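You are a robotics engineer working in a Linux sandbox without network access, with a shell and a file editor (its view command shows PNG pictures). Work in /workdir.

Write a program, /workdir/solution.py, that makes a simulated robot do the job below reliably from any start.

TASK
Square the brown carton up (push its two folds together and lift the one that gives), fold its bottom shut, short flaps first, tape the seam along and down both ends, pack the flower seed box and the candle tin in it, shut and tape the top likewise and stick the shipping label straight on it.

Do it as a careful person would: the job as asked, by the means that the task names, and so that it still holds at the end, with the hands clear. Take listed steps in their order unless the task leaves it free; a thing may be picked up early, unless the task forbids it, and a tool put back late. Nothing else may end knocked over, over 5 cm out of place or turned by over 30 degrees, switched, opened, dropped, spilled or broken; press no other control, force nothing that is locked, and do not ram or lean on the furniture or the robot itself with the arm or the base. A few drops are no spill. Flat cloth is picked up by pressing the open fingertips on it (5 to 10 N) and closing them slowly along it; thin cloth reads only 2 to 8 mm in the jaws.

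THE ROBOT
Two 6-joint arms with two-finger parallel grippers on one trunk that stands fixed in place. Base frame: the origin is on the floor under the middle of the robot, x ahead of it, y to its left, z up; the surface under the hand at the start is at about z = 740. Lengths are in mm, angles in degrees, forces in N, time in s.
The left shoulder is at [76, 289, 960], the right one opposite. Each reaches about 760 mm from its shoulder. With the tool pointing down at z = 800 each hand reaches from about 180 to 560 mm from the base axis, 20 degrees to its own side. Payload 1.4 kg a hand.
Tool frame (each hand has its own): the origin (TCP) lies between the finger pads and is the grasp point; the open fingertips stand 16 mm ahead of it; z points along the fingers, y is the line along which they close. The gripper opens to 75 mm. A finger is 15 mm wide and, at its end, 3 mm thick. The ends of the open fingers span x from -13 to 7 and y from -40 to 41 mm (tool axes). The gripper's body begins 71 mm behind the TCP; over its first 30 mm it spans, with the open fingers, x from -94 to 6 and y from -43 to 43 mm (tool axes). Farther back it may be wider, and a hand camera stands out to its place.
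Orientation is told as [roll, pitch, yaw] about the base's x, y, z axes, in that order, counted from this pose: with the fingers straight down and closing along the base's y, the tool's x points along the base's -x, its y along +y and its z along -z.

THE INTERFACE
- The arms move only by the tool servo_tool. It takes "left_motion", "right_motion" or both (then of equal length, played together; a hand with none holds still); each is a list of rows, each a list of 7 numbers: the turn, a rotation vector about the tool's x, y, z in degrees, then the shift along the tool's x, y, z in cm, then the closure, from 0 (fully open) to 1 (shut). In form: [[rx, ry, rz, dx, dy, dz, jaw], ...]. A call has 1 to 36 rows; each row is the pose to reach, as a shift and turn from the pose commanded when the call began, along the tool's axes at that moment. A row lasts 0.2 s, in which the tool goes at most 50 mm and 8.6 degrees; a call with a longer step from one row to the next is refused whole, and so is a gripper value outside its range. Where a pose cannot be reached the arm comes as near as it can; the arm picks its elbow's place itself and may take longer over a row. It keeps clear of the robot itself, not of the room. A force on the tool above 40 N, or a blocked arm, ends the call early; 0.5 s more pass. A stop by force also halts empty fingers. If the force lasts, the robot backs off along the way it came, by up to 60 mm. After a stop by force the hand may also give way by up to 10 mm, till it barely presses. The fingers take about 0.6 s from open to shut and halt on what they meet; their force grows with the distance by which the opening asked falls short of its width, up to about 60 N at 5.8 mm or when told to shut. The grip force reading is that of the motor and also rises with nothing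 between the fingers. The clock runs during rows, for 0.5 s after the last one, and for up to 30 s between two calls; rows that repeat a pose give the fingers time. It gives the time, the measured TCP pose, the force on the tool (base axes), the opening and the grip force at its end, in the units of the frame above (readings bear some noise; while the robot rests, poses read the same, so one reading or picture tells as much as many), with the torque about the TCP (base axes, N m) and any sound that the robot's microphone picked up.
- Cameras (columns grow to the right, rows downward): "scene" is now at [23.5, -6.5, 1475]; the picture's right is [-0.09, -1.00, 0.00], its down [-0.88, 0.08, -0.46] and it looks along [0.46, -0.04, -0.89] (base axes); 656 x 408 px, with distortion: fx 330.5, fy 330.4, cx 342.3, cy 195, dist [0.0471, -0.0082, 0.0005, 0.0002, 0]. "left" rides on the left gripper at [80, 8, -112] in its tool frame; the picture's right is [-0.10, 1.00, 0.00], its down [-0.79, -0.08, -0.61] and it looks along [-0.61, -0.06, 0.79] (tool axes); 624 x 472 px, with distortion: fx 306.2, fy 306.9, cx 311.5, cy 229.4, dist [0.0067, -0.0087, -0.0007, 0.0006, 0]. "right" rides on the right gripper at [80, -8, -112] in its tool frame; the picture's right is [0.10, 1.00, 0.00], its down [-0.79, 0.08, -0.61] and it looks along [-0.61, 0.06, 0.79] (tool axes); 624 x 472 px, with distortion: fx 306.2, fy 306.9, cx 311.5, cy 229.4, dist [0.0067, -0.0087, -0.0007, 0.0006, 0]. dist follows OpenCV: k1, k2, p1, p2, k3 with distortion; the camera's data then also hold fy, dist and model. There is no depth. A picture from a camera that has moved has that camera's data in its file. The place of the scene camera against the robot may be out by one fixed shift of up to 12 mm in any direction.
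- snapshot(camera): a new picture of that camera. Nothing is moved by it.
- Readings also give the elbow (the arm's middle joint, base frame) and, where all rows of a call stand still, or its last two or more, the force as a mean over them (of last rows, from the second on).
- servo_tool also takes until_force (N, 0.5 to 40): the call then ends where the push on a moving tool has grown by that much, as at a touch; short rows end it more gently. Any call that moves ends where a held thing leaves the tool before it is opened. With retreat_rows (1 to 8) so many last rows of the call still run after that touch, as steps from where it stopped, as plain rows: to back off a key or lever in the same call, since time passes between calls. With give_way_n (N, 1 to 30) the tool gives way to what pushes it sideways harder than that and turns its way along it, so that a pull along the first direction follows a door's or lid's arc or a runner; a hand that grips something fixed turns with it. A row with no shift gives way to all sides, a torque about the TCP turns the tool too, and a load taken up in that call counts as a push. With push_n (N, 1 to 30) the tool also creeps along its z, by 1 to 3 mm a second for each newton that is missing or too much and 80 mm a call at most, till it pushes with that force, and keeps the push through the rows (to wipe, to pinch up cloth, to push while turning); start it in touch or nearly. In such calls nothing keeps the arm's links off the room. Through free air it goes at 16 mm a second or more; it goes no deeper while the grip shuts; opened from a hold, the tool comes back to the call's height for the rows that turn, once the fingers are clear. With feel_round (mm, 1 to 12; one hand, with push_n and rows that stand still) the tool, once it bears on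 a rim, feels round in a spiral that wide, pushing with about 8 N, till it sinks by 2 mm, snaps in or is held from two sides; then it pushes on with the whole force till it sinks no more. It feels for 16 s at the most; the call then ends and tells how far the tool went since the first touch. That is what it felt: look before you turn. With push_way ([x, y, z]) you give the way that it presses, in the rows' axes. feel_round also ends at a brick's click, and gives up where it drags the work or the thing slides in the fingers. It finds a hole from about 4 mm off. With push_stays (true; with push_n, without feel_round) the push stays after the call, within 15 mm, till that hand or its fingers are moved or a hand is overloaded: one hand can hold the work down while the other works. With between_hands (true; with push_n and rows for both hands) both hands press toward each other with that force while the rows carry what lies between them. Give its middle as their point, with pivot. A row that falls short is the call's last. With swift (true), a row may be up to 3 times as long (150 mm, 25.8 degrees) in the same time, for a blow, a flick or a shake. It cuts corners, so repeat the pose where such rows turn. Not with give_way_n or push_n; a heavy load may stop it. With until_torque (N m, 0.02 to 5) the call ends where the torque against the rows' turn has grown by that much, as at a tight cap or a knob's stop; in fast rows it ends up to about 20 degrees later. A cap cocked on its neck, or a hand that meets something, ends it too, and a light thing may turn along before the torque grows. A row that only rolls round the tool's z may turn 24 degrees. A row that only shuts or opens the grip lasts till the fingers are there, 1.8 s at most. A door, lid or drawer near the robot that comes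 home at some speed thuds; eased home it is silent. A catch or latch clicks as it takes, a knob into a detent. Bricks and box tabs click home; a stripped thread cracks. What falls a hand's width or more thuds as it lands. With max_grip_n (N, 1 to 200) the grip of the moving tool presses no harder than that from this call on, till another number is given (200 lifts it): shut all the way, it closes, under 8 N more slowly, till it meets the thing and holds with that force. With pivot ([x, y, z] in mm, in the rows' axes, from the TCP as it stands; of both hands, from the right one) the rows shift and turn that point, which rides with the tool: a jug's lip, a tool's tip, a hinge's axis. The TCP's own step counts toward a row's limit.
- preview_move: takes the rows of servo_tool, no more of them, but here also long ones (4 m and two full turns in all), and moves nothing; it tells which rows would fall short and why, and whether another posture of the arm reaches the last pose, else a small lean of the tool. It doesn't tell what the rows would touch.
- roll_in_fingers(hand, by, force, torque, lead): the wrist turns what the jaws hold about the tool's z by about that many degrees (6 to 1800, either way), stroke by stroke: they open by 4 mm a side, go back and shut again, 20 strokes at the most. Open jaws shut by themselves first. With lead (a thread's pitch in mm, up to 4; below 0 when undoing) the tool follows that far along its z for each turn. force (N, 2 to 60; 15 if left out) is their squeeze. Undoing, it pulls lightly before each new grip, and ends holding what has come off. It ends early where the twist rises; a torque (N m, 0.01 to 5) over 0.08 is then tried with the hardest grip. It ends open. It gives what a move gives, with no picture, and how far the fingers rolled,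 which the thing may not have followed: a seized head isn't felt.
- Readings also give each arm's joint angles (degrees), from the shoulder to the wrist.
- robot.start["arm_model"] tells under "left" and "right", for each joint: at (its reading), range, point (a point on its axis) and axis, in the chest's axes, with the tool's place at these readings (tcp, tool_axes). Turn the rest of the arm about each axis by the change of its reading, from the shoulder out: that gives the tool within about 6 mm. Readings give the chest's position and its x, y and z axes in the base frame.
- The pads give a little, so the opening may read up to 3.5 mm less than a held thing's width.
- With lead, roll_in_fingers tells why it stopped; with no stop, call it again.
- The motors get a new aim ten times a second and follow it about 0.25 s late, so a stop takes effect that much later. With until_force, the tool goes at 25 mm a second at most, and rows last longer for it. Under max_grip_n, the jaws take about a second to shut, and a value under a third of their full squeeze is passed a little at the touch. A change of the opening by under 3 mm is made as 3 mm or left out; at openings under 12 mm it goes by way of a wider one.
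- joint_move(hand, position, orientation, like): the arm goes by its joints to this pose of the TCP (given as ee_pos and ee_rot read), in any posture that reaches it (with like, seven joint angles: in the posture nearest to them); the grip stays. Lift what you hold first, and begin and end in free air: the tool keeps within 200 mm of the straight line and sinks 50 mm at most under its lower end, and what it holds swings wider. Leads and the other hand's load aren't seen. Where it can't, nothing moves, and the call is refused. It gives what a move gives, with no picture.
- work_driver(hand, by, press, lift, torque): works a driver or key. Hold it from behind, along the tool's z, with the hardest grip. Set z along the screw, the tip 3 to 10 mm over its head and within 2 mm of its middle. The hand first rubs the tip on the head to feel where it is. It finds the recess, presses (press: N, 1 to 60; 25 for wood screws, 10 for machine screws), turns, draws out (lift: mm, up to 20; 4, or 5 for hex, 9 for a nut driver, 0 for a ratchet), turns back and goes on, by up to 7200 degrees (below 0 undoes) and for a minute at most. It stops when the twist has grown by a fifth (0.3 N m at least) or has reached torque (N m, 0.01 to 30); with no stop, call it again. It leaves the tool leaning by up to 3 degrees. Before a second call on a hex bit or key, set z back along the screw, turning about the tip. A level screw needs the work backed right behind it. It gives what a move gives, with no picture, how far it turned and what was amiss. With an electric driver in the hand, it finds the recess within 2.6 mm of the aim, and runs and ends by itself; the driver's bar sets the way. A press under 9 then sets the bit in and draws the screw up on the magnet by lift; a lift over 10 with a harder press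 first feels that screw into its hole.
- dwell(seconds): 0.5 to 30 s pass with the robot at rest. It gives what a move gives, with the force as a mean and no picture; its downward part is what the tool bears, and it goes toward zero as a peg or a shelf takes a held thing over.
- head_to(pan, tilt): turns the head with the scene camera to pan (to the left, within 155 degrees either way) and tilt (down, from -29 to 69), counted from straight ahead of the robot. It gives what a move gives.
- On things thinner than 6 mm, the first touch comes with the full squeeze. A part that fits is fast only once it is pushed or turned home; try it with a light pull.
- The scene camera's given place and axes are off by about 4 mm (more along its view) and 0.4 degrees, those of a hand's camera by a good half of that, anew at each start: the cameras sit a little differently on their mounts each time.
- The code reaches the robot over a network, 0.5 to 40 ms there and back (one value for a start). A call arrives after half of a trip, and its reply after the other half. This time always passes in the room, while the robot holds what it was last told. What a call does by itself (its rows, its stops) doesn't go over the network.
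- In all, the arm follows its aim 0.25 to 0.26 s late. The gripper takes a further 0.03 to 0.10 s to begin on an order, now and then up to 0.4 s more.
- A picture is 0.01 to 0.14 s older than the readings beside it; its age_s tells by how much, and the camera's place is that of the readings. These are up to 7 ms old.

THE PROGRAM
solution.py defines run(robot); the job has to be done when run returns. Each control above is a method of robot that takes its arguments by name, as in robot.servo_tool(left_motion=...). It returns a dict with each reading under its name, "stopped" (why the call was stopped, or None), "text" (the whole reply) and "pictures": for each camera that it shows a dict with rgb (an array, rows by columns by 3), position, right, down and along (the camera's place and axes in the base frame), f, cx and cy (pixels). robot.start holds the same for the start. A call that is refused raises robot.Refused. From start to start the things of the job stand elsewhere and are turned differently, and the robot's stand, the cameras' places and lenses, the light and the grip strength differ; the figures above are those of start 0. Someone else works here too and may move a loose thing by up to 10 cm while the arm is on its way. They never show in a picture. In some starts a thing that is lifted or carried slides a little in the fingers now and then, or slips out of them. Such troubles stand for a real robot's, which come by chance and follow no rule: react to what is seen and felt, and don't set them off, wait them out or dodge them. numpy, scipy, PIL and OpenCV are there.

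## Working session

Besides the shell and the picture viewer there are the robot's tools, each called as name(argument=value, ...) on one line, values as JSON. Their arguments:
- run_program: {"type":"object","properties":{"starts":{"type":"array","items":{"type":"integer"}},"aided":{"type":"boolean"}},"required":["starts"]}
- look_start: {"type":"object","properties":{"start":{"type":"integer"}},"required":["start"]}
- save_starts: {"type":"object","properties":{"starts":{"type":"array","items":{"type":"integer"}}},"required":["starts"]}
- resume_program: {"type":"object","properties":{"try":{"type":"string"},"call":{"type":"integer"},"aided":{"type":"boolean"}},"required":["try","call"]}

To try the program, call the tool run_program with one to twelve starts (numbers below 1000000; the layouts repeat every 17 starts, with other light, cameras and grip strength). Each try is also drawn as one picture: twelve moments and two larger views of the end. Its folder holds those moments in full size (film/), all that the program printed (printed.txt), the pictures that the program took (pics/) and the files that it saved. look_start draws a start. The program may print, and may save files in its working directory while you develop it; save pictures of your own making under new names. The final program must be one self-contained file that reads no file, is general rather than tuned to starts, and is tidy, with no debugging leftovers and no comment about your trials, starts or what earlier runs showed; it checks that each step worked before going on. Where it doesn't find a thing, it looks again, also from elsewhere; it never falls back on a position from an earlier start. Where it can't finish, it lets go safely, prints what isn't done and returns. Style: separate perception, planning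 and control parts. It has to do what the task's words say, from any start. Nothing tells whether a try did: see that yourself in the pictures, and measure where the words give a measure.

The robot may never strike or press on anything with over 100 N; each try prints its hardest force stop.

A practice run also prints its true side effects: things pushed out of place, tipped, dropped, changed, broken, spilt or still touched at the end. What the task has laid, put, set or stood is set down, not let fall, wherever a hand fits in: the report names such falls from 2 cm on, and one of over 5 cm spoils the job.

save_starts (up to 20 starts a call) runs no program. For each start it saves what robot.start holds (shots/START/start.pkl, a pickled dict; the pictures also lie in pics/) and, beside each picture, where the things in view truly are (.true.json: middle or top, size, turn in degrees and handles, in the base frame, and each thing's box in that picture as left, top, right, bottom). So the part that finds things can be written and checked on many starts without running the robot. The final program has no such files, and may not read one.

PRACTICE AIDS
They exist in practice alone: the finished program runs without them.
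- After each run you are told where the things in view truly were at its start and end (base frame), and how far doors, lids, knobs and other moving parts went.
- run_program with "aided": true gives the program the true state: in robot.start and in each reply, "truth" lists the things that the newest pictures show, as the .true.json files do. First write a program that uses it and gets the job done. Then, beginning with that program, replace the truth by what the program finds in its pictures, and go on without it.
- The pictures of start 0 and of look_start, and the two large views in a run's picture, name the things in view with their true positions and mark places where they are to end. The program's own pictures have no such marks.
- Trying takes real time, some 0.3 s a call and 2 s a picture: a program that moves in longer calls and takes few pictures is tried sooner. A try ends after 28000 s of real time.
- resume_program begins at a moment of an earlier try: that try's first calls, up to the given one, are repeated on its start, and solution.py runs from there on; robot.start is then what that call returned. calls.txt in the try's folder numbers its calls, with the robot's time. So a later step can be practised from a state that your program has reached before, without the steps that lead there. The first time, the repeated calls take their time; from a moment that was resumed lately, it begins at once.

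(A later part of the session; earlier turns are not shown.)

```bash
cd /workdir; ls; ls dev
```

```text
__pycache__
dev
pics
runs
shots
solution.py
start0
tmp
b.sh
base.py
base_old.py
cam.py
ctl.py
ctl0.py
dbg.py
dry.py
exp1.py
exp10.py
exp11.py
exp12.py
exp13.py
exp14.py
exp15.py
exp16.py
exp17.py
exp18.py
exp19.py
exp2.py
exp20.py
exp21.py
exp3.py
exp4.py
exp5.py
exp6.py
exp7.py
exp8.py
exp9.py
exp9b.py
kin.py
kin_old.py
lib1.py
model.py
per.py
plan.py
show.py
```

```bash
cd /workdir/dev; cat kin.py; cat cam.py; cat plan.py
```

```text
import math
import numpy as np
import cv2
from scipy.optimize import least_squares
from scipy.spatial.transform import Rotation

TABLE = 740.0
HANDS = ("left", "right")
R0 = np.diag([-1.0, 1.0, -1.0])


def vec(*a):
    return np.array(a, float)


def unit(v):
    v = np.asarray(v, float)
    return v / np.linalg.norm(v)


def rotv(v):
    """Rotation matrix of a rotation vector in degrees."""
    return cv2.Rodrigues(np.radians(np.asarray(v, float)))[0]


def logr(R):
    """Rotation vector in degrees of a rotation matrix."""
    return np.degrees(Rotation.from_matrix(R).as_rotvec())


def rx(a):
    return rotv([a, 0, 0])


def ry(a):
    return rotv([0, a, 0])


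def rz(a):
    return rotv([0, 0, a])


def pose(p, R):
    T = np.eye(4)
    T[:3, :3] = R
    T[:3, 3] = p
    return T


def inv(T):
    return pose(-T[:3, :3].T @ T[:3, 3], T[:3, :3].T)


def from_rpy(r):
    return rz(r[2]) @ ry(r[1]) @ rx(r[0]) @ R0


def to_rpy(R):
    return Rotation.from_matrix(R @ R0).as_euler('xyz', degrees=True)


def aim(z, x_hint):
    """Tool axes with the fingers along z and the camera side toward x_hint."""
    z = unit(z)
    x = unit(np.asarray(x_hint, float) - z * np.dot(x_hint, z))
    return np.column_stack([x, np.cross(z, x), z])


def blend(A, B, s):
    R = A[:3, :3] @ rotv(s * logr(A[:3, :3].T @ B[:3, :3]))
    return pose(A[:3, 3] + s * (B[:3, 3] - A[:3, 3]), R)


class ArmModel:
    """Forward and closed-form inverse kinematics of one arm, in the base frame."""
    USED = [0, 1, 3, 4, 5, 6]
    HOME = vec(0, 0, 90, 0, 90, 0)

    def __init__(self, model, chest):
        at = np.array(model['at'], float)[self.USED]
        self.lo, self.hi = np.array(model['range'], float)[self.USED].T
        T = np.eye(4)
        points, axes = [], []
        for i, d in zip(self.USED, self.HOME - at):
            p, a = np.array(model['point'][i]) + chest, unit(model['axis'][i])
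            points.append(T[:3, :3] @ p + T[:3, 3])
            axes.append(np.round(T[:3, :3] @ a))
            T = T @ pose(p - rotv(a * d) @ p, rotv(a * d))
        tcp = T[:3, :3] @ (np.array(model['tcp']) + chest) + T[:3, 3]
        self.sign = vec(axes[0][2], 1, 1, 1, axes[4][2], axes[5][0])
        self.foot = vec(points[0][0], points[0][1], points[1][2])
        self.shoulder = points[1][0] - points[0][0]
        self.upper = points[2][2] - points[1][2]
        fore = points[3] - points[2]
        self.fore, self.crank = math.hypot(fore[0], fore[2]), math.atan2(fore[2], fore[0])
        self.link = points[4][0] - points[3][0]
        self.tip = vec(points[5][2] - tcp[2], 0, tcp[0] - points[4][0])

    def chain(self, q):
        """Tool poses and the shoulder, elbow, wrist and hand joints for joint angles (..., 6)."""
        a1, a2, a3, a4, a5, a6 = np.moveaxis(np.radians(np.asarray(q, float) - self.HOME) * self.sign, -1, 0)
        zero = np.zeros_like(a1)
        out = np.stack([np.cos(a1), np.sin(a1), zero], -1)
        side = np.stack([-np.sin(a1), np.cos(a1), zero], -1)

        def dip(a):
            return out * np.cos(a)[..., None] - vec(0, 0, 1) * np.sin(a)[..., None]

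        shoulder = self.foot + self.shoulder * out
        elbow = shoulder + self.upper * dip(a2 - np.pi / 2)
        wrist = elbow + self.fore * dip(a2 + a3 - self.crank)
        ahead, under = dip(a2 + a3 + a4), dip(a2 + a3 + a4 + np.pi / 2)
        hand = wrist + self.link * ahead
        z = ahead * np.cos(a5)[..., None] + side * np.sin(a5)[..., None]
        x = under * np.cos(a6)[..., None] + np.cross(z, under) * np.sin(a6)[..., None]
        T = np.zeros(np.shape(a1) + (4, 4))
        T[..., :3, :] = np.stack([x, np.cross(z, x), z, hand + self.tip[0] * x + self.tip[2] * z], -1)
        T[..., 3, 3] = 1
        return T, np.stack([shoulder, elbow, wrist, hand], -2)

    def fk(self, q):
        return self.chain(q)[0]

    def ik(self, T):
        """Joint angles for tool poses (..., 4, 4); an arm too short shows as an elbow angle below range."""
        T = np.asarray(T, float)
        x, z = T[..., :3, 0], T[..., :3, 2]
        hand = T[..., :3, 3] - self.tip[0] * x - self.tip[2] * z - self.foot
        a1 = np.arctan2(hand[..., 1], hand[..., 0])
        c, s = np.cos(a1), np.sin(a1)
        a5 = np.arcsin(np.clip(z[..., 1] * c - z[..., 0] * s, -1, 1))
        pitch = np.arctan2(-z[..., 2], z[..., 0] * c + z[..., 1] * s)
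        r = np.hypot(hand[..., 0], hand[..., 1]) - self.shoulder - self.link * np.cos(pitch)
        h = hand[..., 2] + self.link * np.sin(pitch)
        cos = (r * r + h * h - self.upper ** 2 - self.fore ** 2) / (2 * self.upper * self.fore)
        bend = np.arccos(np.clip(cos, -1, 1)) - np.maximum(cos - 1, 0)
        a2 = np.arctan2(r, h) - np.arctan2(self.fore * np.sin(bend), self.upper + self.fore * np.cos(bend))
        a3 = bend - np.pi / 2 + self.crank
        under = np.stack([-np.sin(pitch) * c, -np.sin(pitch) * s, -np.cos(pitch)], -1)
        a6 = np.arctan2((x * np.cross(z, under)).sum(-1), (x * under).sum(-1))
        return np.degrees(np.stack([a1, a2, a3, pitch - a2 - a3, a5, a6], -1)) * self.sign + self.HOME

    def torques(self, q, force, at=(0, 0, 0)):
        """Joint torques (N m) that make a point of the tool push with this force."""
        T = self.fk(q + np.vstack([np.zeros(6), 0.01 * np.eye(6)]))
        p = T[:, :3, 3] + T[:, :3, :3] @ np.asarray(at, float)
        return (p[1:] - p[0]) @ np.asarray(force, float) / (10 * math.radians(1))

    def margin(self, q):
        return np.minimum(q - self.lo, self.hi - q).min(-1)
def apply(T, pts):
    return np.asarray(pts, float) @ T[:3, :3].T + T[:3, 3]


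def shift(x, y, z):
    return pose([x, y, z], np.eye(3))


def flat_pose(x, y, yaw, z=None):
    """A frame on the table."""
    return pose([x, y, TABLE if z is None else z], rz(yaw))


def yaw_of(T):
    return math.degrees(math.atan2(T[1, 0], T[0, 0]))


def nudge(T, six):
    return T @ pose(six[:3], rotv(six[3:]))


def sample(image, px, outside=np.nan):
    """Bilinear values of a float image at pixel positions (..., 2)."""
    flat = np.asarray(px, np.float32).reshape(-1, 2)
    pad = -len(flat) % 1024
    grid = np.vstack([flat, np.zeros((pad, 2), np.float32)]).reshape(-1, 1024, 2)
    out = cv2.remap(image, grid[..., 0], grid[..., 1], cv2.INTER_LINEAR,
                    borderMode=cv2.BORDER_CONSTANT, borderValue=(outside,) * 4)
    return out.reshape((-1,) + image.shape[2:])[:len(flat)].reshape(np.shape(px)[:-1] + image.shape[2:])


class View:
    """A picture with its camera: projects points and casts rays."""

    def __init__(self, pic):
        self.rgb = np.ascontiguousarray(pic['rgb'], np.uint8)
        self.K = np.array([[pic['f'], 0, pic['cx']], [0, pic.get('fy', pic['f']), pic['cy']], [0, 0, 1.0]])
        self.dist = np.array(pic.get('dist', np.zeros(5)), float)
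        U, _, Vt = np.linalg.svd(np.column_stack([pic['right'], pic['down'], pic['along']]))
        self.T = self.told = pose(pic['position'], U @ Vt)
        self.smooth = cv2.GaussianBlur(self.rgb.astype(np.float32), (0, 0), 0.7)
        r, g, b = np.moveaxis(self.smooth, -1, 0)
        self.warm = (r - g) / (r + g + 10)
        self.grey = (r + g + b) / 3

    def project(self, pts, T=None):
        T = self.T if T is None else T
        c = (np.asarray(pts, float) - T[:3, 3]) @ T[:3, :3]
        z = np.maximum(c[..., 2], 1.0)
        x, y = c[..., 0] / z, c[..., 1] / z
        r2 = np.minimum(x * x + y * y, 4.0)
        k1, k2, p1, p2, k3 = self.dist
        g = 1 + r2 * (k1 + r2 * (k2 + r2 * k3))
        xd = x * g + 2 * p1 * x * y + p2 * (r2 + 2 * x * x)
        yd = y * g + p1 * (r2 + 2 * y * y) + 2 * p2 * x * y
        return np.stack([self.K[0, 0] * xd + self.K[0, 2], self.K[1, 1] * yd + self.K[1, 2]], -1)

    def rays(self, px):
        n = cv2.undistortPoints(np.asarray(px, float).reshape(-1, 1, 2), self.K, self.dist).reshape(-1, 2)
        return np.c_[n, np.ones(len(n))] @ self.T[:3, :3].T

    def on_level(self, px, z):
        d = self.rays(px)
        return self.T[:3, 3] + d * ((z - self.T[2, 3]) / d[:, 2])[:, None]

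    def read(self, image, pts, outside=np.nan):
        return sample(image, self.project(pts), outside)

    def normals(self, pts, along, outward, T=None):
        """Pixel positions of edge points and the unit normals of their edges in the picture."""
        p = self.project(pts, T)
        t = self.project(pts + along, T) - p
        n = np.c_[t[:, 1], -t[:, 0]] / (np.linalg.norm(t, axis=1)[:, None] + 1e-9)
        return p, n * np.sign(((self.project(pts + outward, T) - p) * n).sum(1))[:, None]

    def card_edges(self, p, n, reach):
        """Where brown card meets the green table along each normal; and which were found."""
        s = np.arange(-reach - 2.5, reach + 2.6, 0.5)
        warm = np.nan_to_num(sample(self.warm, p[:, None] + n[:, None] * s[:, None]))
        fall = (warm[:, 4:-6] - warm[:, 6:-4]) * ((warm[:, :-10] > 0.04) & (warm[:, 10:] < -0.05))
        weight = np.maximum(fall, 0) * (np.abs(np.arange(fall.shape[1]) - fall.argmax(1)[:, None]) <= 3)
        off = (weight * s[5:-5]).sum(1) / np.maximum(weight.sum(1), 1e-9)
        return p + n * off[:, None], fall.max(1) > 0.02
def hand_shape(gap):
    """Balls (x, y, z, radius) in the tool frame that cover the hand."""
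    balls = []
    for z, back, thick in ((15, -3, 3), (0, -20, 7), (-18, -40, 13), (-35, -60, 19), (-55, -80, 26), (-72, -90, 28)):
        for side in (-1, 1):
            balls += [(x, side * (gap / 2 + thick / 2), z, 1) for x in np.linspace(back, 6, 2 - back // 35)[1:-1]]
            balls += [(x, side * (gap / 2 + t), z, 1) for x in (back, 6) for t in (0, thick)]
    balls += [(x, y, z, 2) for x in (-92, -44, 4) for y in (-41, 0, 41) for z in (-74, -92)]
    balls += [(-44, 0, z, 33) for z in (-110, -140)]
    balls += [(x, 0, -115, 10) for x in (5, 25, 45, 65)] + [(88, y, -116, 17) for y in (-6, 6)]
    return np.array(balls, float)


def arm_shape(model, q, balls):
    """Balls in the base frame that cover an arm and what its tool carries, for joint angles (..., 6)."""
    T, joints = model.chain(q)
    tool = np.einsum('...ij,nj->...ni', T[..., :3, :3], balls[:, :3]) + T[..., None, :3, 3]
    weights, radii = [], []
    for link, shares, radius in ((0, (0.4, 0.7, 1), 55), (1, (0.25, 0.5, 0.75, 1), 45), (2, (0.5, 1), 42)):
        for s in shares:
            weights.append(np.eye(4)[link] * (1 - s) + np.eye(4)[link + 1] * s)
            radii.append(radius)
    return np.concatenate([tool, np.array(weights) @ joints], -2), np.r_[balls[:, 3], radii]


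class Block:
    """A box-shaped obstacle between two corners given in its frame."""

    def __init__(self, frame, low, high):
        self.back = inv(frame @ shift(*(vec(*low) + vec(*high)) / 2))
        self.half = np.abs(vec(*high) - vec(*low)) / 2

    def distance(self, points):
        d = np.abs(apply(self.back, points)) - self.half
        return np.linalg.norm(np.maximum(d, 0), axis=-1) + np.minimum(d.max(-1), 0)


class Balls:
    """An obstacle made of balls."""

    def __init__(self, centres, radii):
        self.centres, self.radii = centres, radii

    def distance(self, points):
        square = (points ** 2).sum(-1)[..., None] - 2 * points @ self.centres.T + (self.centres ** 2).sum(-1)
        return (np.sqrt(np.maximum(square, 0)) - self.radii).min(-1)


def coarse_arm(model, q, gap, carried=()):
    """An arm as an obstacle for the other one."""
    half = gap / 2
    balls = [(x, side * (half + y), z, r) for x, y, z, r in ((-3, 2, 4, 14), (-15, 5, -25, 25), (-55, 8, -62, 36), (-15, 8, -65, 32))
             for side in (-1, 1)]
    balls += [(-44, 0, -105, 45), (-44, 0, -140, 36), (20, 0, -115, 14), (50, 0, -115, 14), (88, 0, -116, 25), *carried]
    return Balls(*arm_shape(model, q, np.array(balls, float)))


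def clearance(model, q, balls, obstacles):
    """Least distance of the arm from the obstacles, for joint angles (..., 6)."""
    centres, radii = arm_shape(model, q, balls)
    return np.min([(o.distance(centres) - radii).min(-1) for o in obstacles], 0)


def find_route(arm, q0, q1, balls, obstacles, margin=25.0):
    """Joint angles of a free way from q0 to q1 and by how much it misses the margin; a cross-entropy search."""
    model = arm.model
    ends = np.minimum(clearance(model, np.array([q0, q1]), balls, obstacles) - 1, margin)
    places = model.fk(np.array([q0, q1]))[:, :3, 3]
    knots = vec(0, 0.12, 0.37, 0.63, 0.88, 1)
    spread = np.array([np.interp(np.linspace(0, 1, 33), knots, w) for w in np.eye(6)]).T
    straight = q0 + knots[:, None] * (q1 - q0)
    low, high = model.lo + arm.offset + 4, model.hi + arm.offset - 4

    def judge(ways):
        q = spread @ ways
        away = np.linalg.norm(model.fk(q)[..., None, :3, 3] - places, axis=-1)
        need = np.minimum((ends + 0.25 * away).min(-1), margin)
        short = np.maximum(need - clearance(model, q, balls, obstacles), 0)
        return short.max(-1), np.sqrt((np.diff(ways, axis=-2) ** 2).sum((-1, -2))) + 4 * short.sum(-1) + 10 * short.max(-1)

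    best, (miss, cost) = straight, judge(straight)
    random = np.random.default_rng(0)
    for width in (12, 25, 40):
        mean, sigma = straight[1:-1], np.full((4, 6), float(width))
        for _ in range(12):
            if miss < 1 and (_ == 0 or _ > 6):
                break
            noise = 0.7 * random.normal(size=(40, 4, 6)) + 0.7 * random.normal(size=(40, 1, 6))
            ways = np.repeat(straight[None], 40, 0)
            ways[:, 1:-1] = np.clip(mean + sigma * noise, low, high)
            ways[0] = best
            misses, costs = judge(ways)
            order = np.argsort(costs)[:7]
            best, miss, cost = ways[order[0]], misses[order[0]], costs[order[0]]
            mean, sigma = ways[order, 1:-1].mean(0), 0.5 * sigma + 0.5 * ways[order, 1:-1].std(0)
    return best, miss


def rows_along(model, way, step=40.0, turn=7.0):
    """Tool poses, one a row, along a way given by joint angles."""
    fine = np.concatenate([np.linspace(a, b, 20, endpoint=False) for a, b in zip(way, way[1:])] + [way[-1:]])
    T = model.fk(fine)
    turned = np.degrees(np.linalg.norm(np.diff(T[:, :3, :3], axis=0), axis=(1, 2)) / math.sqrt(2))
    effort = np.maximum(np.linalg.norm(np.diff(T[:, :3, 3], axis=0), axis=1) / step, turned / turn)
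    effort = np.r_[0, np.cumsum(np.maximum(effort, np.abs(np.diff(fine, axis=0)).max(1) / (1.3 * turn)) + 1e-6)]
    marks = np.linspace(0, effort[-1], math.ceil(effort[-1]) + 1)[1:]
    return list(model.fk(np.column_stack([np.interp(marks, effort, column) for column in fine.T])))
```

```bash
cd /workdir/dev; cat ctl.py; cat dbg.py; cat lib1.py; cat exp20.py | tail -40; cat b.sh; cat dry.py
```

```text
HANDS = ('left', 'right')
OPENING = 75.0


def line(A, B, step=40.0, turn=7.0, rows=0):
    """Poses from A (left out) to B, one for each row."""
    n = max(1, rows, math.ceil(np.linalg.norm(B[:3, 3] - A[:3, 3]) / step),
            math.ceil(np.linalg.norm(logr(A[:3, :3].T @ B[:3, :3])) / turn))
    return [blend(A, B, (i + 1) / n) for i in range(n)]


class Arm:
    """State of one arm: what was commanded, what is read, and the calibration between them."""
    FRICTION = vec(0.2, 0.6, 0.6, 0.35, 0.35, 0.4)
    STIFFNESS = np.radians(vec(80, 80, 80, 10, 10, 10))

    def __init__(self, name, start):
        self.name = name
        self.model = ArmModel(start['arm_model'][name], np.array(start['chest position']))
        self.offset = np.zeros(6)
        self.trim = np.zeros(6)
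        self.lead = np.zeros(6)
        self.push = np.zeros(3)
        self.point = vec(0, 0, 14)
        self.load = np.zeros(4)
        self.update(start)
        self.command = self.reading
        self.goal = self.pose
        self.gap = self.width

    def update(self, reply):
        def get(key):
            return np.array(reply[f'{self.name}_{key}'], float)
        self.reading = pose(get('ee_pos'), from_rpy(get('ee_rot')))
        self.force, self.torque = get('force'), get('wrist_torque')
        self.width, self.grip = float(get('grip_width')), float(get('grip_force'))

    @property
    def q(self):
        return self.model.ik(self.reading) + self.offset

    @property
    def pose(self):
        return self.model.fk(self.q)

    def room(self, poses):
        """Degrees left to the nearest joint limit at these true poses."""
        return self.model.margin(self.model.ik(np.array(poses)) - self.offset)

    def commands(self, path, push):
        """What to command so that the tool truly follows the path, against its friction and a growing push."""
        before = self.model.ik(self.goal)
        out = []
        for q, force in zip(self.model.ik(np.array(path)), np.linspace(self.push, push, len(path) + 1)[1:]):
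            self.lead = np.clip(self.lead + 3 * (q - before), -self.FRICTION, self.FRICTION)
            before = q
            torques = self.model.torques(q, force, self.point) + self.model.torques(q, (0, 0, self.load[3]), self.load[:3])
            out.append(q - self.offset + self.lead + self.trim + torques / self.STIFFNESS)
        self.goal, self.push = path[-1], np.array(push, float)
        return list(self.model.fk(np.clip(out, self.model.lo + 1, self.model.hi - 1)))


class Rig:
    """Moves both arms along paths of true poses."""

    def __init__(self, robot):
        self.robot = robot
        self.arm = {h: Arm(h, robot.start) for h in HANDS}
        self.left, self.right = self.arm['left'], self.arm['right']
        self.reply = robot.start

    def take(self, reply):
        self.reply = reply
        for arm in self.arm.values():
            arm.update(reply)

    def send(self, commands, gaps, **options):
        """Plays commanded poses; returns why it stopped, or None."""
        n = len(next(iter(commands.values())))
        before = {h: self.arm[h].command for h in commands}
        rows = []
        for i in range(n):
            parts = max(len(line(before[h], c[i], 49, 8.4)) for h, c in commands.items())
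            for k in range(parts):
                rows.append({h: (blend(before[h], c[i], (k + 1) / parts), gaps[h][i]) for h, c in commands.items()})
            before = {h: c[i] for h, c in commands.items()}
        for i in range(0, len(rows), 36):
            motions = {}
            for h in commands:
                arm = self.arm[h]
                back = inv(arm.command)
                motions[h + '_motion'] = []
                for row in rows[i:i + 36]:
                    arm.command, arm.gap = row[h]
                    D = back @ arm.command
                    closure = min(1.0, max(0.0, 1 - arm.gap / OPENING))
                    motions[h + '_motion'].append([float(x) for x in (*logr(D[:3, :3]), *D[:3, 3] / 10, closure)])
            self.take(self.robot.servo_tool(**motions, **options))
            if self.reply['stopped']:
                print('STOP', self.reply['stopped'])
                for h in commands:
                    arm = self.arm[h]
                    arm.command, arm.goal, arm.lead = arm.reading, arm.pose, np.zeros(6)
                return self.reply['stopped']
        return None

    def play(self, paths, gaps=None, push=None, **options):
        """Follows one true pose a row with each hand."""
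        n = max(len(p) for p in paths.values())
        commands, opening = {}, {}
        for h, path in paths.items():
            arm = self.arm[h]
            path = list(path) + [path[-1]] * (n - len(path))
            if arm.room(path).min() < 1:
                print('UNREACHABLE', h, arm.model.ik(path[int(arm.room(path).argmin())]) - arm.offset)
            commands[h] = arm.commands(path, (push or {}).get(h, arm.push))
            opening[h] = np.broadcast_to((gaps or {}).get(h, arm.gap), n)
        return self.send(commands, opening, **options)

    def move(self, step=40.0, turn=7.0, gaps=None, options=None, push=None, rows=0, **goals):
        """Straight lines through the given poses."""
        paths = {}
        for h, stops in goals.items():
            before, paths[h] = self.arm[h].goal, []
            for T in stops if isinstance(stops, list) else [stops]:
                paths[h] += line(before, T, step, turn, rows)
                before = T
        return self.play(paths, gaps, push, **(options or {}))

    def settle(self, *hands, within=1.5, tries=3):
        """In free air, trims the commands till the hands are at their goals."""
        for _ in range(tries):
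            commands = {}
            for h in hands:
                arm = self.arm[h]
                if np.linalg.norm(arm.pose[:3, 3] - arm.goal[:3, 3]) < within:
                    continue
                error = arm.model.ik(arm.goal) - arm.q
                error[np.abs(error) < 0.1] = 0
                lead = np.where(error != 0, np.sign(error) * arm.FRICTION, arm.lead)
                q = arm.model.ik(arm.command) + error + 0.6 * (lead - arm.lead)
                arm.lead = lead
                commands[h] = [arm.model.fk(np.clip(q, arm.model.lo + 1, arm.model.hi - 1))]
            if not commands:
                break
            self.send(commands, {h: [self.arm[h].gap] for h in commands})

    def jaws(self, options=None, rows=4, **gaps):
        return self.send({h: [self.arm[h].command] * rows for h in gaps},
                         {h: [g] * rows for h, g in gaps.items()}, **(options or {}))
import pickle, os
np.set_printoptions(precision=1, suppress=True, linewidth=200)
OFF0 = dict(left=vec(-0.45, 0.3, 0.7, -0.95, -2.0, -2.05), right=vec(-2.1, 0.15, 0.3, 1.0, -2.0, 4.25))


OFFS = {0: OFF0, 15: dict(left=vec(-1.3, 0.3, 0.2, 0.2, -1.7, -1.7), right=vec(-2, 0.8, 0, -0.7, -3.7, 0.1))}


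def tip(frame, p, z, x):
    R = aim(z, x)
    return frame @ pose(np.asarray(p, float) - R @ vec(1.5, 0, 15), R)


def sc(a):
    return math.sin(math.radians(a)), math.cos(math.radians(a))


def P(x, y, z, r=0, p=0, w=0):
    return pose([x, y, z], from_rpy([r, p, w]))


def rep(g, *hands, tag=''):
    for h in hands or HANDS:
        a = g.arm[h]
        T = a.pose
        print(f"{tag} t={g.reply['time_s']:.0f}", h[0], T[:3, 3], 'err', T[:3, 3] - a.goal[:3, 3], logr(T[:3, :3] @ a.goal[:3, :3].T), 'F', a.force, 'w', a.width)


SHOW = {'brown carton'}


def brief(truth):
    out = []
    for t in truth or []:
        n = t['name']
        if 'now' in t:
            w = n.split()[2:]
            k = ''.join(x[0] for x in w[:2]).upper().replace('W', 'w')
            if k == 'Bw': k, t = 'Lw', dict(now=180 - t['now'])
            if k == 'Rw': k = 'Lw'
            if abs(t['now']) > 1.5 and not any(o.startswith(k + '=') for o in out): out.append(k + f"={t['now']:.0f}")
        elif n in SHOW:
            out.append(f"{n.split()[-1]} {[int(x) for x in t['centre']]} y{t.get('yaw'):.0f} t{t.get('tilt')};")
    return ' '.join(sorted(out))


def snap(g, cam='scene', tag=''):
    r = g.robot.snapshot(camera=cam)
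    if 'truth' in r and cam == 'scene':
        print('  [' + tag + ']', brief(r['truth']))
    return r


STATES = []


def look(h, target, d, az, el, roll=0):
    s, c = sc(el); sa, ca = sc(az)
    along = -vec(c * ca, c * sa, s)
    right = vec(sa, -ca, 0)
    Rc = np.column_stack([right, np.cross(along, right), along]) @ rz(roll)
    m = 1 if h == 'right' else -1
    Uu, _, Vt = np.linalg.svd(np.column_stack([unit([0.1 * m, 1, 0]), unit([-0.79, 0.08 * m, -0.61]), unit([-0.61, 0.06 * m, 0.79])]))
    return pose(np.asarray(target) - d * along, Rc) @ inv(pose([80, -8 * m, -112], Uu @ Vt))


def joints(g, h, T):
    a = g.arm[h]
    q0, q1 = a.model.ik(a.goal), a.model.ik(T)
    return list(a.model.fk(np.linspace(q0, q1, int(np.abs(q1 - q0).max() / 5) + 2)[1:]))


def devrig(robot, lay=0):
    start = robot.start
    if 'arm_model' not in start:
        start['arm_model'] = MODEL
    g = Rig(robot)
    for h in HANDS:
        g.arm[h].model = ArmModel(MODEL[h], vec(0.1, 0, 960.1))
        g.arm[h].offset = OFFS[lay][h]
        g.arm[h].goal = g.arm[h].pose
    if start['time_s'] > 0.5:
        STATES.extend(s for s in pickle.load(open(RESUME + '/states.pkl', 'rb')) if s[0] <= start['time_s'] + 0.01)
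        for h, d in STATES[-1][1].items(): g.arm[h].__dict__.update(d)
    send = g.send
    def logged(*a, **k):
        r = send(*a, **k)
        STATES.append((g.reply['time_s'], {h: {k: np.copy(getattr(a, k)) if k != 'gap' else a.gap for k in ('command', 'goal', 'gap', 'lead', 'push', 'trim', 'load', 'point')} for h, a in g.arm.items()}))
        pickle.dump(STATES, open('states.pkl', 'wb'))
        return r
    g.send = logged
    return g


X, Y, Z = np.eye(3)


def truth(g):
    r = g.robot.snapshot(camera='scene')['truth']
    c = [t for t in r if t['name'] == 'brown carton']
    w = [t['now'] if 'back' not in t['name'] else 180 - t['now'] for t in r if t['name'].endswith('wall')]
    return r, (c[0] if c else None), (w[0] if w else None)


def tips(g, tag, F=np.eye(4), hands=HANDS, shot=True):
    print(tag, *[f"{h[0]} {apply(inv(F) @ g.arm[h].pose, vec(1.5, 0, 15)).round()} F{(g.arm[h].force @ F[:3,:3]).round()}" for h in hands], end='' if shot else '\n')
    if shot: snap(g)


I4 = np.eye(4)
ROOM = [Block(I4, (150, -1000, 600), (1000, 1000, 825)), Block(pose((640, 0, 740), ry(28)), (0, -1000, 0), (300, 1000, 320)), Block(I4, (-150, -1000, 0), (135, 1000, 935)), Block(I4, (-100, -80, 900), (60, 80, 1550))]
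CARRIED = dict(left=[], right=[])


def goto(g, h, T, *more, gap=None, step=40, turn=7):
    a, o = g.arm[h], g.arm['left' if h == 'right' else 'right']
    gap = a.gap if gap is None else gap
    balls = np.vstack([hand_shape(max(gap, a.gap))] + CARRIED[h])
    way, miss = find_route(a, a.model.ik(a.goal), a.model.ik(T), balls, [*ROOM[:2], *more, coarse_arm(o.model, o.model.ik(o.goal), o.gap, CARRIED[o.name])])
    if miss > 3: print('ROUTE MISS', h, round(miss), T[:3, 3])
    g.play({h: rows_along(a.model, way, step, turn)}, gaps={h: gap})
def drag(g, C0, C1):
    def at(C, z): return dict(left=tip(np.eye(4), apply(C, (-50, 0, z)), (0.3, -0.3, -1), -X), right=tip(np.eye(4), apply(C, (200, 0, z)), (0.3, 0.1, -1), -X))
    a, b = at(C0, 100), at(C0, 20)
    g.move(left=[a['left'], b['left']], right=[a['right'], b['right']], gaps=dict(left=0, right=0)); g.settle(*HANDS)
    g.move(**at(C0, 8), rows=4, push=dict(left=-4 * Z, right=-4 * Z)); tips(g, 'on', C0)
    way = [at(blend(C0, C1, s), 8) for s in np.linspace(0, 1, 12)[1:]]
    g.play({h: [w[h] for w in way] for h in HANDS}); tips(g, 'there', C1)
    g.move(**at(C1, 8), rows=2, push=dict(left=0 * Z, right=0 * Z))
    g.move(**at(C1, 60)); tips(g, 'off', C1)
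def square(g, C):
    U = C[:3, 0]
    def L(u, z, t=45): s, c = sc(t); return tip(C, (u, 0, z), (s, 0, -c), (0, -1, 0))
    def R(u, z, t=45): s, c = sc(t); return tip(C, (u, 0, z), rz(-15) @ (-s, 0, -c), rz(-5) @ (0, -1, 0))
    def arc(a, r=150, out=4, t=45): s, c = sc(a); return R(110 + r * c + out * s, 3.5 + r * s - out * c, t)
    g.move(left=[L(-125, 60), L(-120, 10)], right=[R(275, 60), R(272, 12)], gaps=dict(left=0, right=7)); g.settle(*HANDS)
    g.move(left=L(-120, 1), right=R(272, -1), step=3, push=dict(left=-1 * Z, right=-1 * Z))
    g.move(left=L(-113, 1), right=R(264, -1), rows=6, push=dict(left=6 * U - 2 * Z, right=-6 * U - 2 * Z))
    g.move(left=L(-113, 1), right=R(264, 10), rows=4, push=dict(left=15 * U - 3 * Z, right=-15 * U))
    for a, H in ((12, 12), (25, 6), (45, 3)):
        g.move(left=L(-113, 1), right=arc(a, 150, 5), step=10, push=dict(left=H * U - 4 * Z, right=-H * U))
    g.move(left=L(-113, 1), right=[arc(70, 146, 5), arc(90, 143, 6)], step=12, push=dict(left=-4 * Z, right=0 * U)); tips(g, '90', C)
    g.move(right=arc(95, 141, 6), rows=3, push=dict(right=-4 * Z)); tips(g, '95', C)
    g.move(left=L(-113, 2), push=dict(left=0 * Z)); g.move(left=L(-150, 3), step=8); g.move(left=L(-260, 150))
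    for a in (110, 125, 137):
        g.move(right=arc(a, 143, 5, 45 - (a - 90) * 0.3), step=8, push=dict(right=-4 * Z if a < 120 else -3 * Z)); tips(g, str(a), C, ['right'])
    g.robot.dwell(seconds=15)
    g.move(right=[arc(a, 143, 5, 35) for a in (130, 115, 100, 90)], step=10, push=dict(right=-1 * Z))
    g.move(right=[arc(80, 170, 5, 35), R(200, 200)], step=10, push=dict(right=0 * Z)); tips(g, 'free', C, [])

def stand_up(g, K, hinge, pivot, to, p0=25, p1=85):
    """K: frame on the table under the middle of the lying carton; hinge, pivot: (x, z) in it. to: frame under the middle when standing."""
    R0_ = aim(X, -Y)
    def at(F, s, depth=52, lift=0):
        B = F @ pose((pivot, 0, 0), ry(90 * s))
        H = apply(B, (hinge[0] - pivot, 0, hinge[1]))
        R = F[:3, :3] @ ry(p0 + (p1 - p0) * s)
        return pose(H - depth * R @ X + lift * Z, R @ R0_)
    def flat(depth, lift=0): return K @ pose((hinge[0] - depth, 0, hinge[1] + lift), ry(p0) @ R0_)
    g.play(dict(right=joints(g, 'right', flat(100, 80))), gaps=dict(right=45))
    g.move(right=flat(100, 6)); g.settle('right'); snap(g, 'right')
    g.move(right=[flat(55, 6), at(K, 0)], step=15); snap(g, 'right')
    g.jaws(right=0, rows=7, options=dict(max_grip_n=15)); tips(g, 'pinched', K, ['right']); print(g.right.width, g.right.grip); snap(g, 'right')
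    end = to @ shift(-pivot - hinge[1] / 2, 0, 0)
    for s0 in (0, 0.25, 0.5, 0.75):
        g.play(dict(right=[at(blend(K, end, s), s) for s in np.linspace(s0, s0 + 0.25, 6)[1:]])); tips(g, 'roll', K, ['right'])
def standing(g):
    """Frame on the table under the middle, x along the seam."""
    r, c, a = truth(g)
    K = flat_pose(*c['centre'][:2], c['yaw'])
    inside = [t for t in r if t['name'] == 'brown carton inside'] or None
    w = [t['centre'] for t in r if t['name'].endswith('back wall')]
    K = K @ shift(0, 76.5, 0) if not w else flat_pose(*((np.array(w[0]) + c['centre'])[:2] / 2), c['yaw'])
    return K
def fold_at(K, h, half, top, a, r, gap, lean, x=-8, off=4):
    s, c = sc(a)
    side = 1 if h == 'left' else -1
    p = vec(x, side * (half - r * s + off * c), top + r * c + off * s)
    R = rx(-side * np.interp(a, (0, 90), (12, lean))) @ ry(70 if half > 100 else 58) @ aim(X, -Z)
    return K @ pose(p - R @ vec(1.5, side * gap / 2, 15.5), R)
def fold(g, K, half, top, r, end, force, lean, gaps, wait):
    def at(h, a): return fold_at(K, h, half, top, a, r, np.interp(a, (68, 85), gaps), lean)
    A = {h: shift(0, 0, 40) @ at(h, -15) for h in HANDS}
    for h in HANDS: goto(g, h, A[h], Block(K, (-80 if half > 100 else -115, -half - 5, 0), (80 if half > 100 else 115, half + 5, top + 78)), gap=gaps[0])
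    g.settle(*HANDS, tries=1)
    g.move(**{h: at(h, -12) for h in HANDS}); g.settle(*HANDS)
    for a0, a1, f in ((-10, 0, 0), (3, 15, 0.8), (20, 40, 1), (45, 65, 0.9), (70, end, 0.9)):
        angles = np.linspace(a0, a1, int((a1 - a0) / 5) + 2)
        s, c = sc(a1)
        gap = np.interp(angles, (68, 85), gaps)
        g.play({h: [at(h, a) for a in angles] for h in HANDS}, gaps=dict(left=gap, right=gap),
               push={h: f * force * K[:3, :3] @ vec(0, -side * c, -s) for h, side in zip(HANDS, (1, -1))})
        if a1 > 0: print(a1, *[f"{h[0]} {(g.arm[h].pose[:3, 3] - g.arm[h].goal[:3, 3]).round()} F{g.arm[h].force.round()}" for h in HANDS], end=''); snap(g)
    g.robot.dwell(seconds=wait)
    g.move(**{h: shift(0, 0, 15) @ g.arm[h].goal for h in HANDS}, rows=3, push=dict(left=0 * Z, right=0 * Z))
    g.move(**A, step=20); tips(g, 'up', K, [])
def turn(g, K, to, half, top):
    """Takes the near flap from above and turns the carton on the table."""
    def at(F, up): return F @ pose((-half, -0.5 * up, top + 56 + up), rx(28) @ ry(90) @ aim(X, -Y))
    goto(g, 'right', at(K, 50), Block(K, (-80, -115, 0), (80, 115, top + 78)), gap=35); g.settle('right')
    g.move(right=at(K, 0), step=15); g.jaws(right=0, rows=5, options=dict(max_grip_n=15))
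    g.play(dict(right=[at(blend(K, to, s), 0) for s in np.linspace(0, 1, 17)[1:]])); print(g.right.q, g.right.width)
    g.jaws(right=25); g.move(right=at(to, 42), step=20); tips(g, 'turned', hands=[])
    return K
def fold_at(K, h, half, top, a, r, gap, lean, x=-8, off=4):
    s, c = sc(a)
    side = 1 if h == 'left' else -1
    p = vec(x, side * (half - r * s + off * c), top + r * c + off * s)
    R = rx(-side * np.interp(a, (0, 90), (12, lean))) @ ry(70 if half > 100 else 58) @ aim(X, -Z)
    return K @ pose(p - R @ vec(1.5, side * gap / 2, 15.5), R)
def fold(g, K, half, top, r, end, force, lean, gaps, wait):
    def at(h, a): return fold_at(K, h, half, top, a, r, np.interp(a, (68, 85), gaps), lean)
    A = {h: shift(0, 0, 40) @ at(h, -15) for h in HANDS}
    for h in HANDS: goto(g, h, A[h], Block(K, (-80 if half > 100 else -115, -half - 5, 0), (80 if half > 100 else 115, half + 5, top + 78)), gap=gaps[0])
    g.settle(*HANDS, tries=1)
    g.move(**{h: at(h, -12) for h in HANDS}); g.settle(*HANDS)
    for a0, a1, f in ((-10, 0, 0), (3, 15, 0.8), (20, 40, 1), (45, 65, 0.9), (70, end, 0.9)):
        angles = np.linspace(a0, a1, int((a1 - a0) / 5) + 2)
        s, c = sc(a1)
        gap = np.interp(angles, (68, 85), gaps)
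        g.play({h: [at(h, a) for a in angles] for h in HANDS}, gaps=dict(left=gap, right=gap),
               push={h: f * force * K[:3, :3] @ vec(0, -side * c, -s) for h, side in zip(HANDS, (1, -1))})
        if a1 > 0: print(a1, *[f"{h[0]} {(g.arm[h].pose[:3, 3] - g.arm[h].goal[:3, 3]).round()} F{g.arm[h].force.round()}" for h in HANDS], end=''); snap(g)
    g.robot.dwell(seconds=wait)
    g.move(**{h: shift(0, 0, 15) @ g.arm[h].goal for h in HANDS}, rows=3, push=dict(left=0 * Z, right=0 * Z))
    g.move(**A, step=20); tips(g, 'up', K, [])
def turn(g, K, to, half, top):
    """Takes the near flap from above and turns the carton on the table."""
    def at(F, up): return F @ pose((-half, -0.5 * up, top + 56 + up), rx(28) @ ry(90) @ aim(X, -Y))
    goto(g, 'right', at(K, 50), Block(K, (-80, -115, 0), (80, 115, top + 78)), gap=35); g.settle('right')
    g.move(right=at(K, 0), step=15); g.jaws(right=0, rows=5, options=dict(max_grip_n=15))
    g.play(dict(right=[at(blend(K, to, s), 0) for s in np.linspace(0, 1, 17)[1:]])); print(g.right.q, g.right.width)
    g.jaws(right=25); g.move(right=at(to, 42), step=20); tips(g, 'turned', hands=[])

def run(robot):
    g = devrig(robot, 15)
    K = flat_pose(396, -125.5, -2)
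    fold(g, K, 110, 174, 50, 120, 4, 25, (40, 40), 10)
    g.move(left=P(300, 150, 1000, 0, -20, -20))
    K = standing(g) @ pose((0, 0, 0), rz(90))
    turn(g, K, flat_pose(410, -130, -90), 76.5, 177)
    K = standing(g) @ pose((0, 0, 0), rz(180)); print(K[:3, 3], yaw_of(K))
    fold(g, K, 75, 177, 44, 92, 6, 30, (38, 10), 10)
#!/bin/bash
# b.sh exp.py [resume-run-folder]
cd /workdir/dev; (cat kin.py model.py cam.py per.py plan.py ctl.py dbg.py "$1"; echo "RESUME = '/workdir/runs/$2'") > ../solution.py; python3 -m py_compile ../solution.py
"""dry.py lib.py 'code': kinematic dry run, prints joint margins"""
import sys
for f in ('kin','model','cam','per','plan','ctl','dbg'): exec(open(f'/workdir/dev/{f}.py').read())
exec(open('/workdir/dev/' + sys.argv[1]).read())
class Fake:
    def __init__(s):
        s.T = dict(left=P(320, 200, 960), right=P(300, -300, 960)); s.start = s.reply(); s.start.update({'arm_model': MODEL, 'chest position': [0.1, 0, 960.1]})
    def reply(s):
        d = dict(time_s=0, stopped=None)
        for h, T in s.T.items(): d.update({h + '_ee_pos': T[:3, 3], h + '_ee_rot': to_rpy(T[:3, :3]), h + '_force': np.zeros(3), h + '_wrist_torque': np.zeros(3), h + '_grip_width': 5, h + '_grip_force': 0})
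        return d
    def servo_tool(s, **k):
        for h in HANDS:
            if h + '_motion' in k:
                r = np.array(k[h + '_motion'][-1]); s.T[h] = s.T[h] @ pose(r[3:6] * 10, rotv(r[:3]))
        return s.reply()
    def __getattr__(s, n): return lambda **k: s.reply()
g = Rig(Fake())
WORST = {}
play = g.play
def logged(paths, *a, **k):
    for h, p in paths.items():
        q = g.arm[h].model.ik(np.array(p)); m = g.arm[h].model.margin(q)
        if m.min() < WORST.get(h, (99,))[0]: WORST[h] = (m.min(), q[m.argmin()].round(), np.array(p)[m.argmin()][:3, 3].round())
    return play(paths, *a, **k)
g.play = logged
g.settle = lambda *a, **k: None
real_print = print
def print(*a, **k): pass
def snap(*a, **k): pass
def tips(*a, **k): pass
def show(tag=''):
    real_print(tag, *[f'{h[0]} {w[0]:.0f} q{w[1]} at{w[2]}' for h, w in WORST.items()]); WORST.clear()
exec(sys.argv[2])
```

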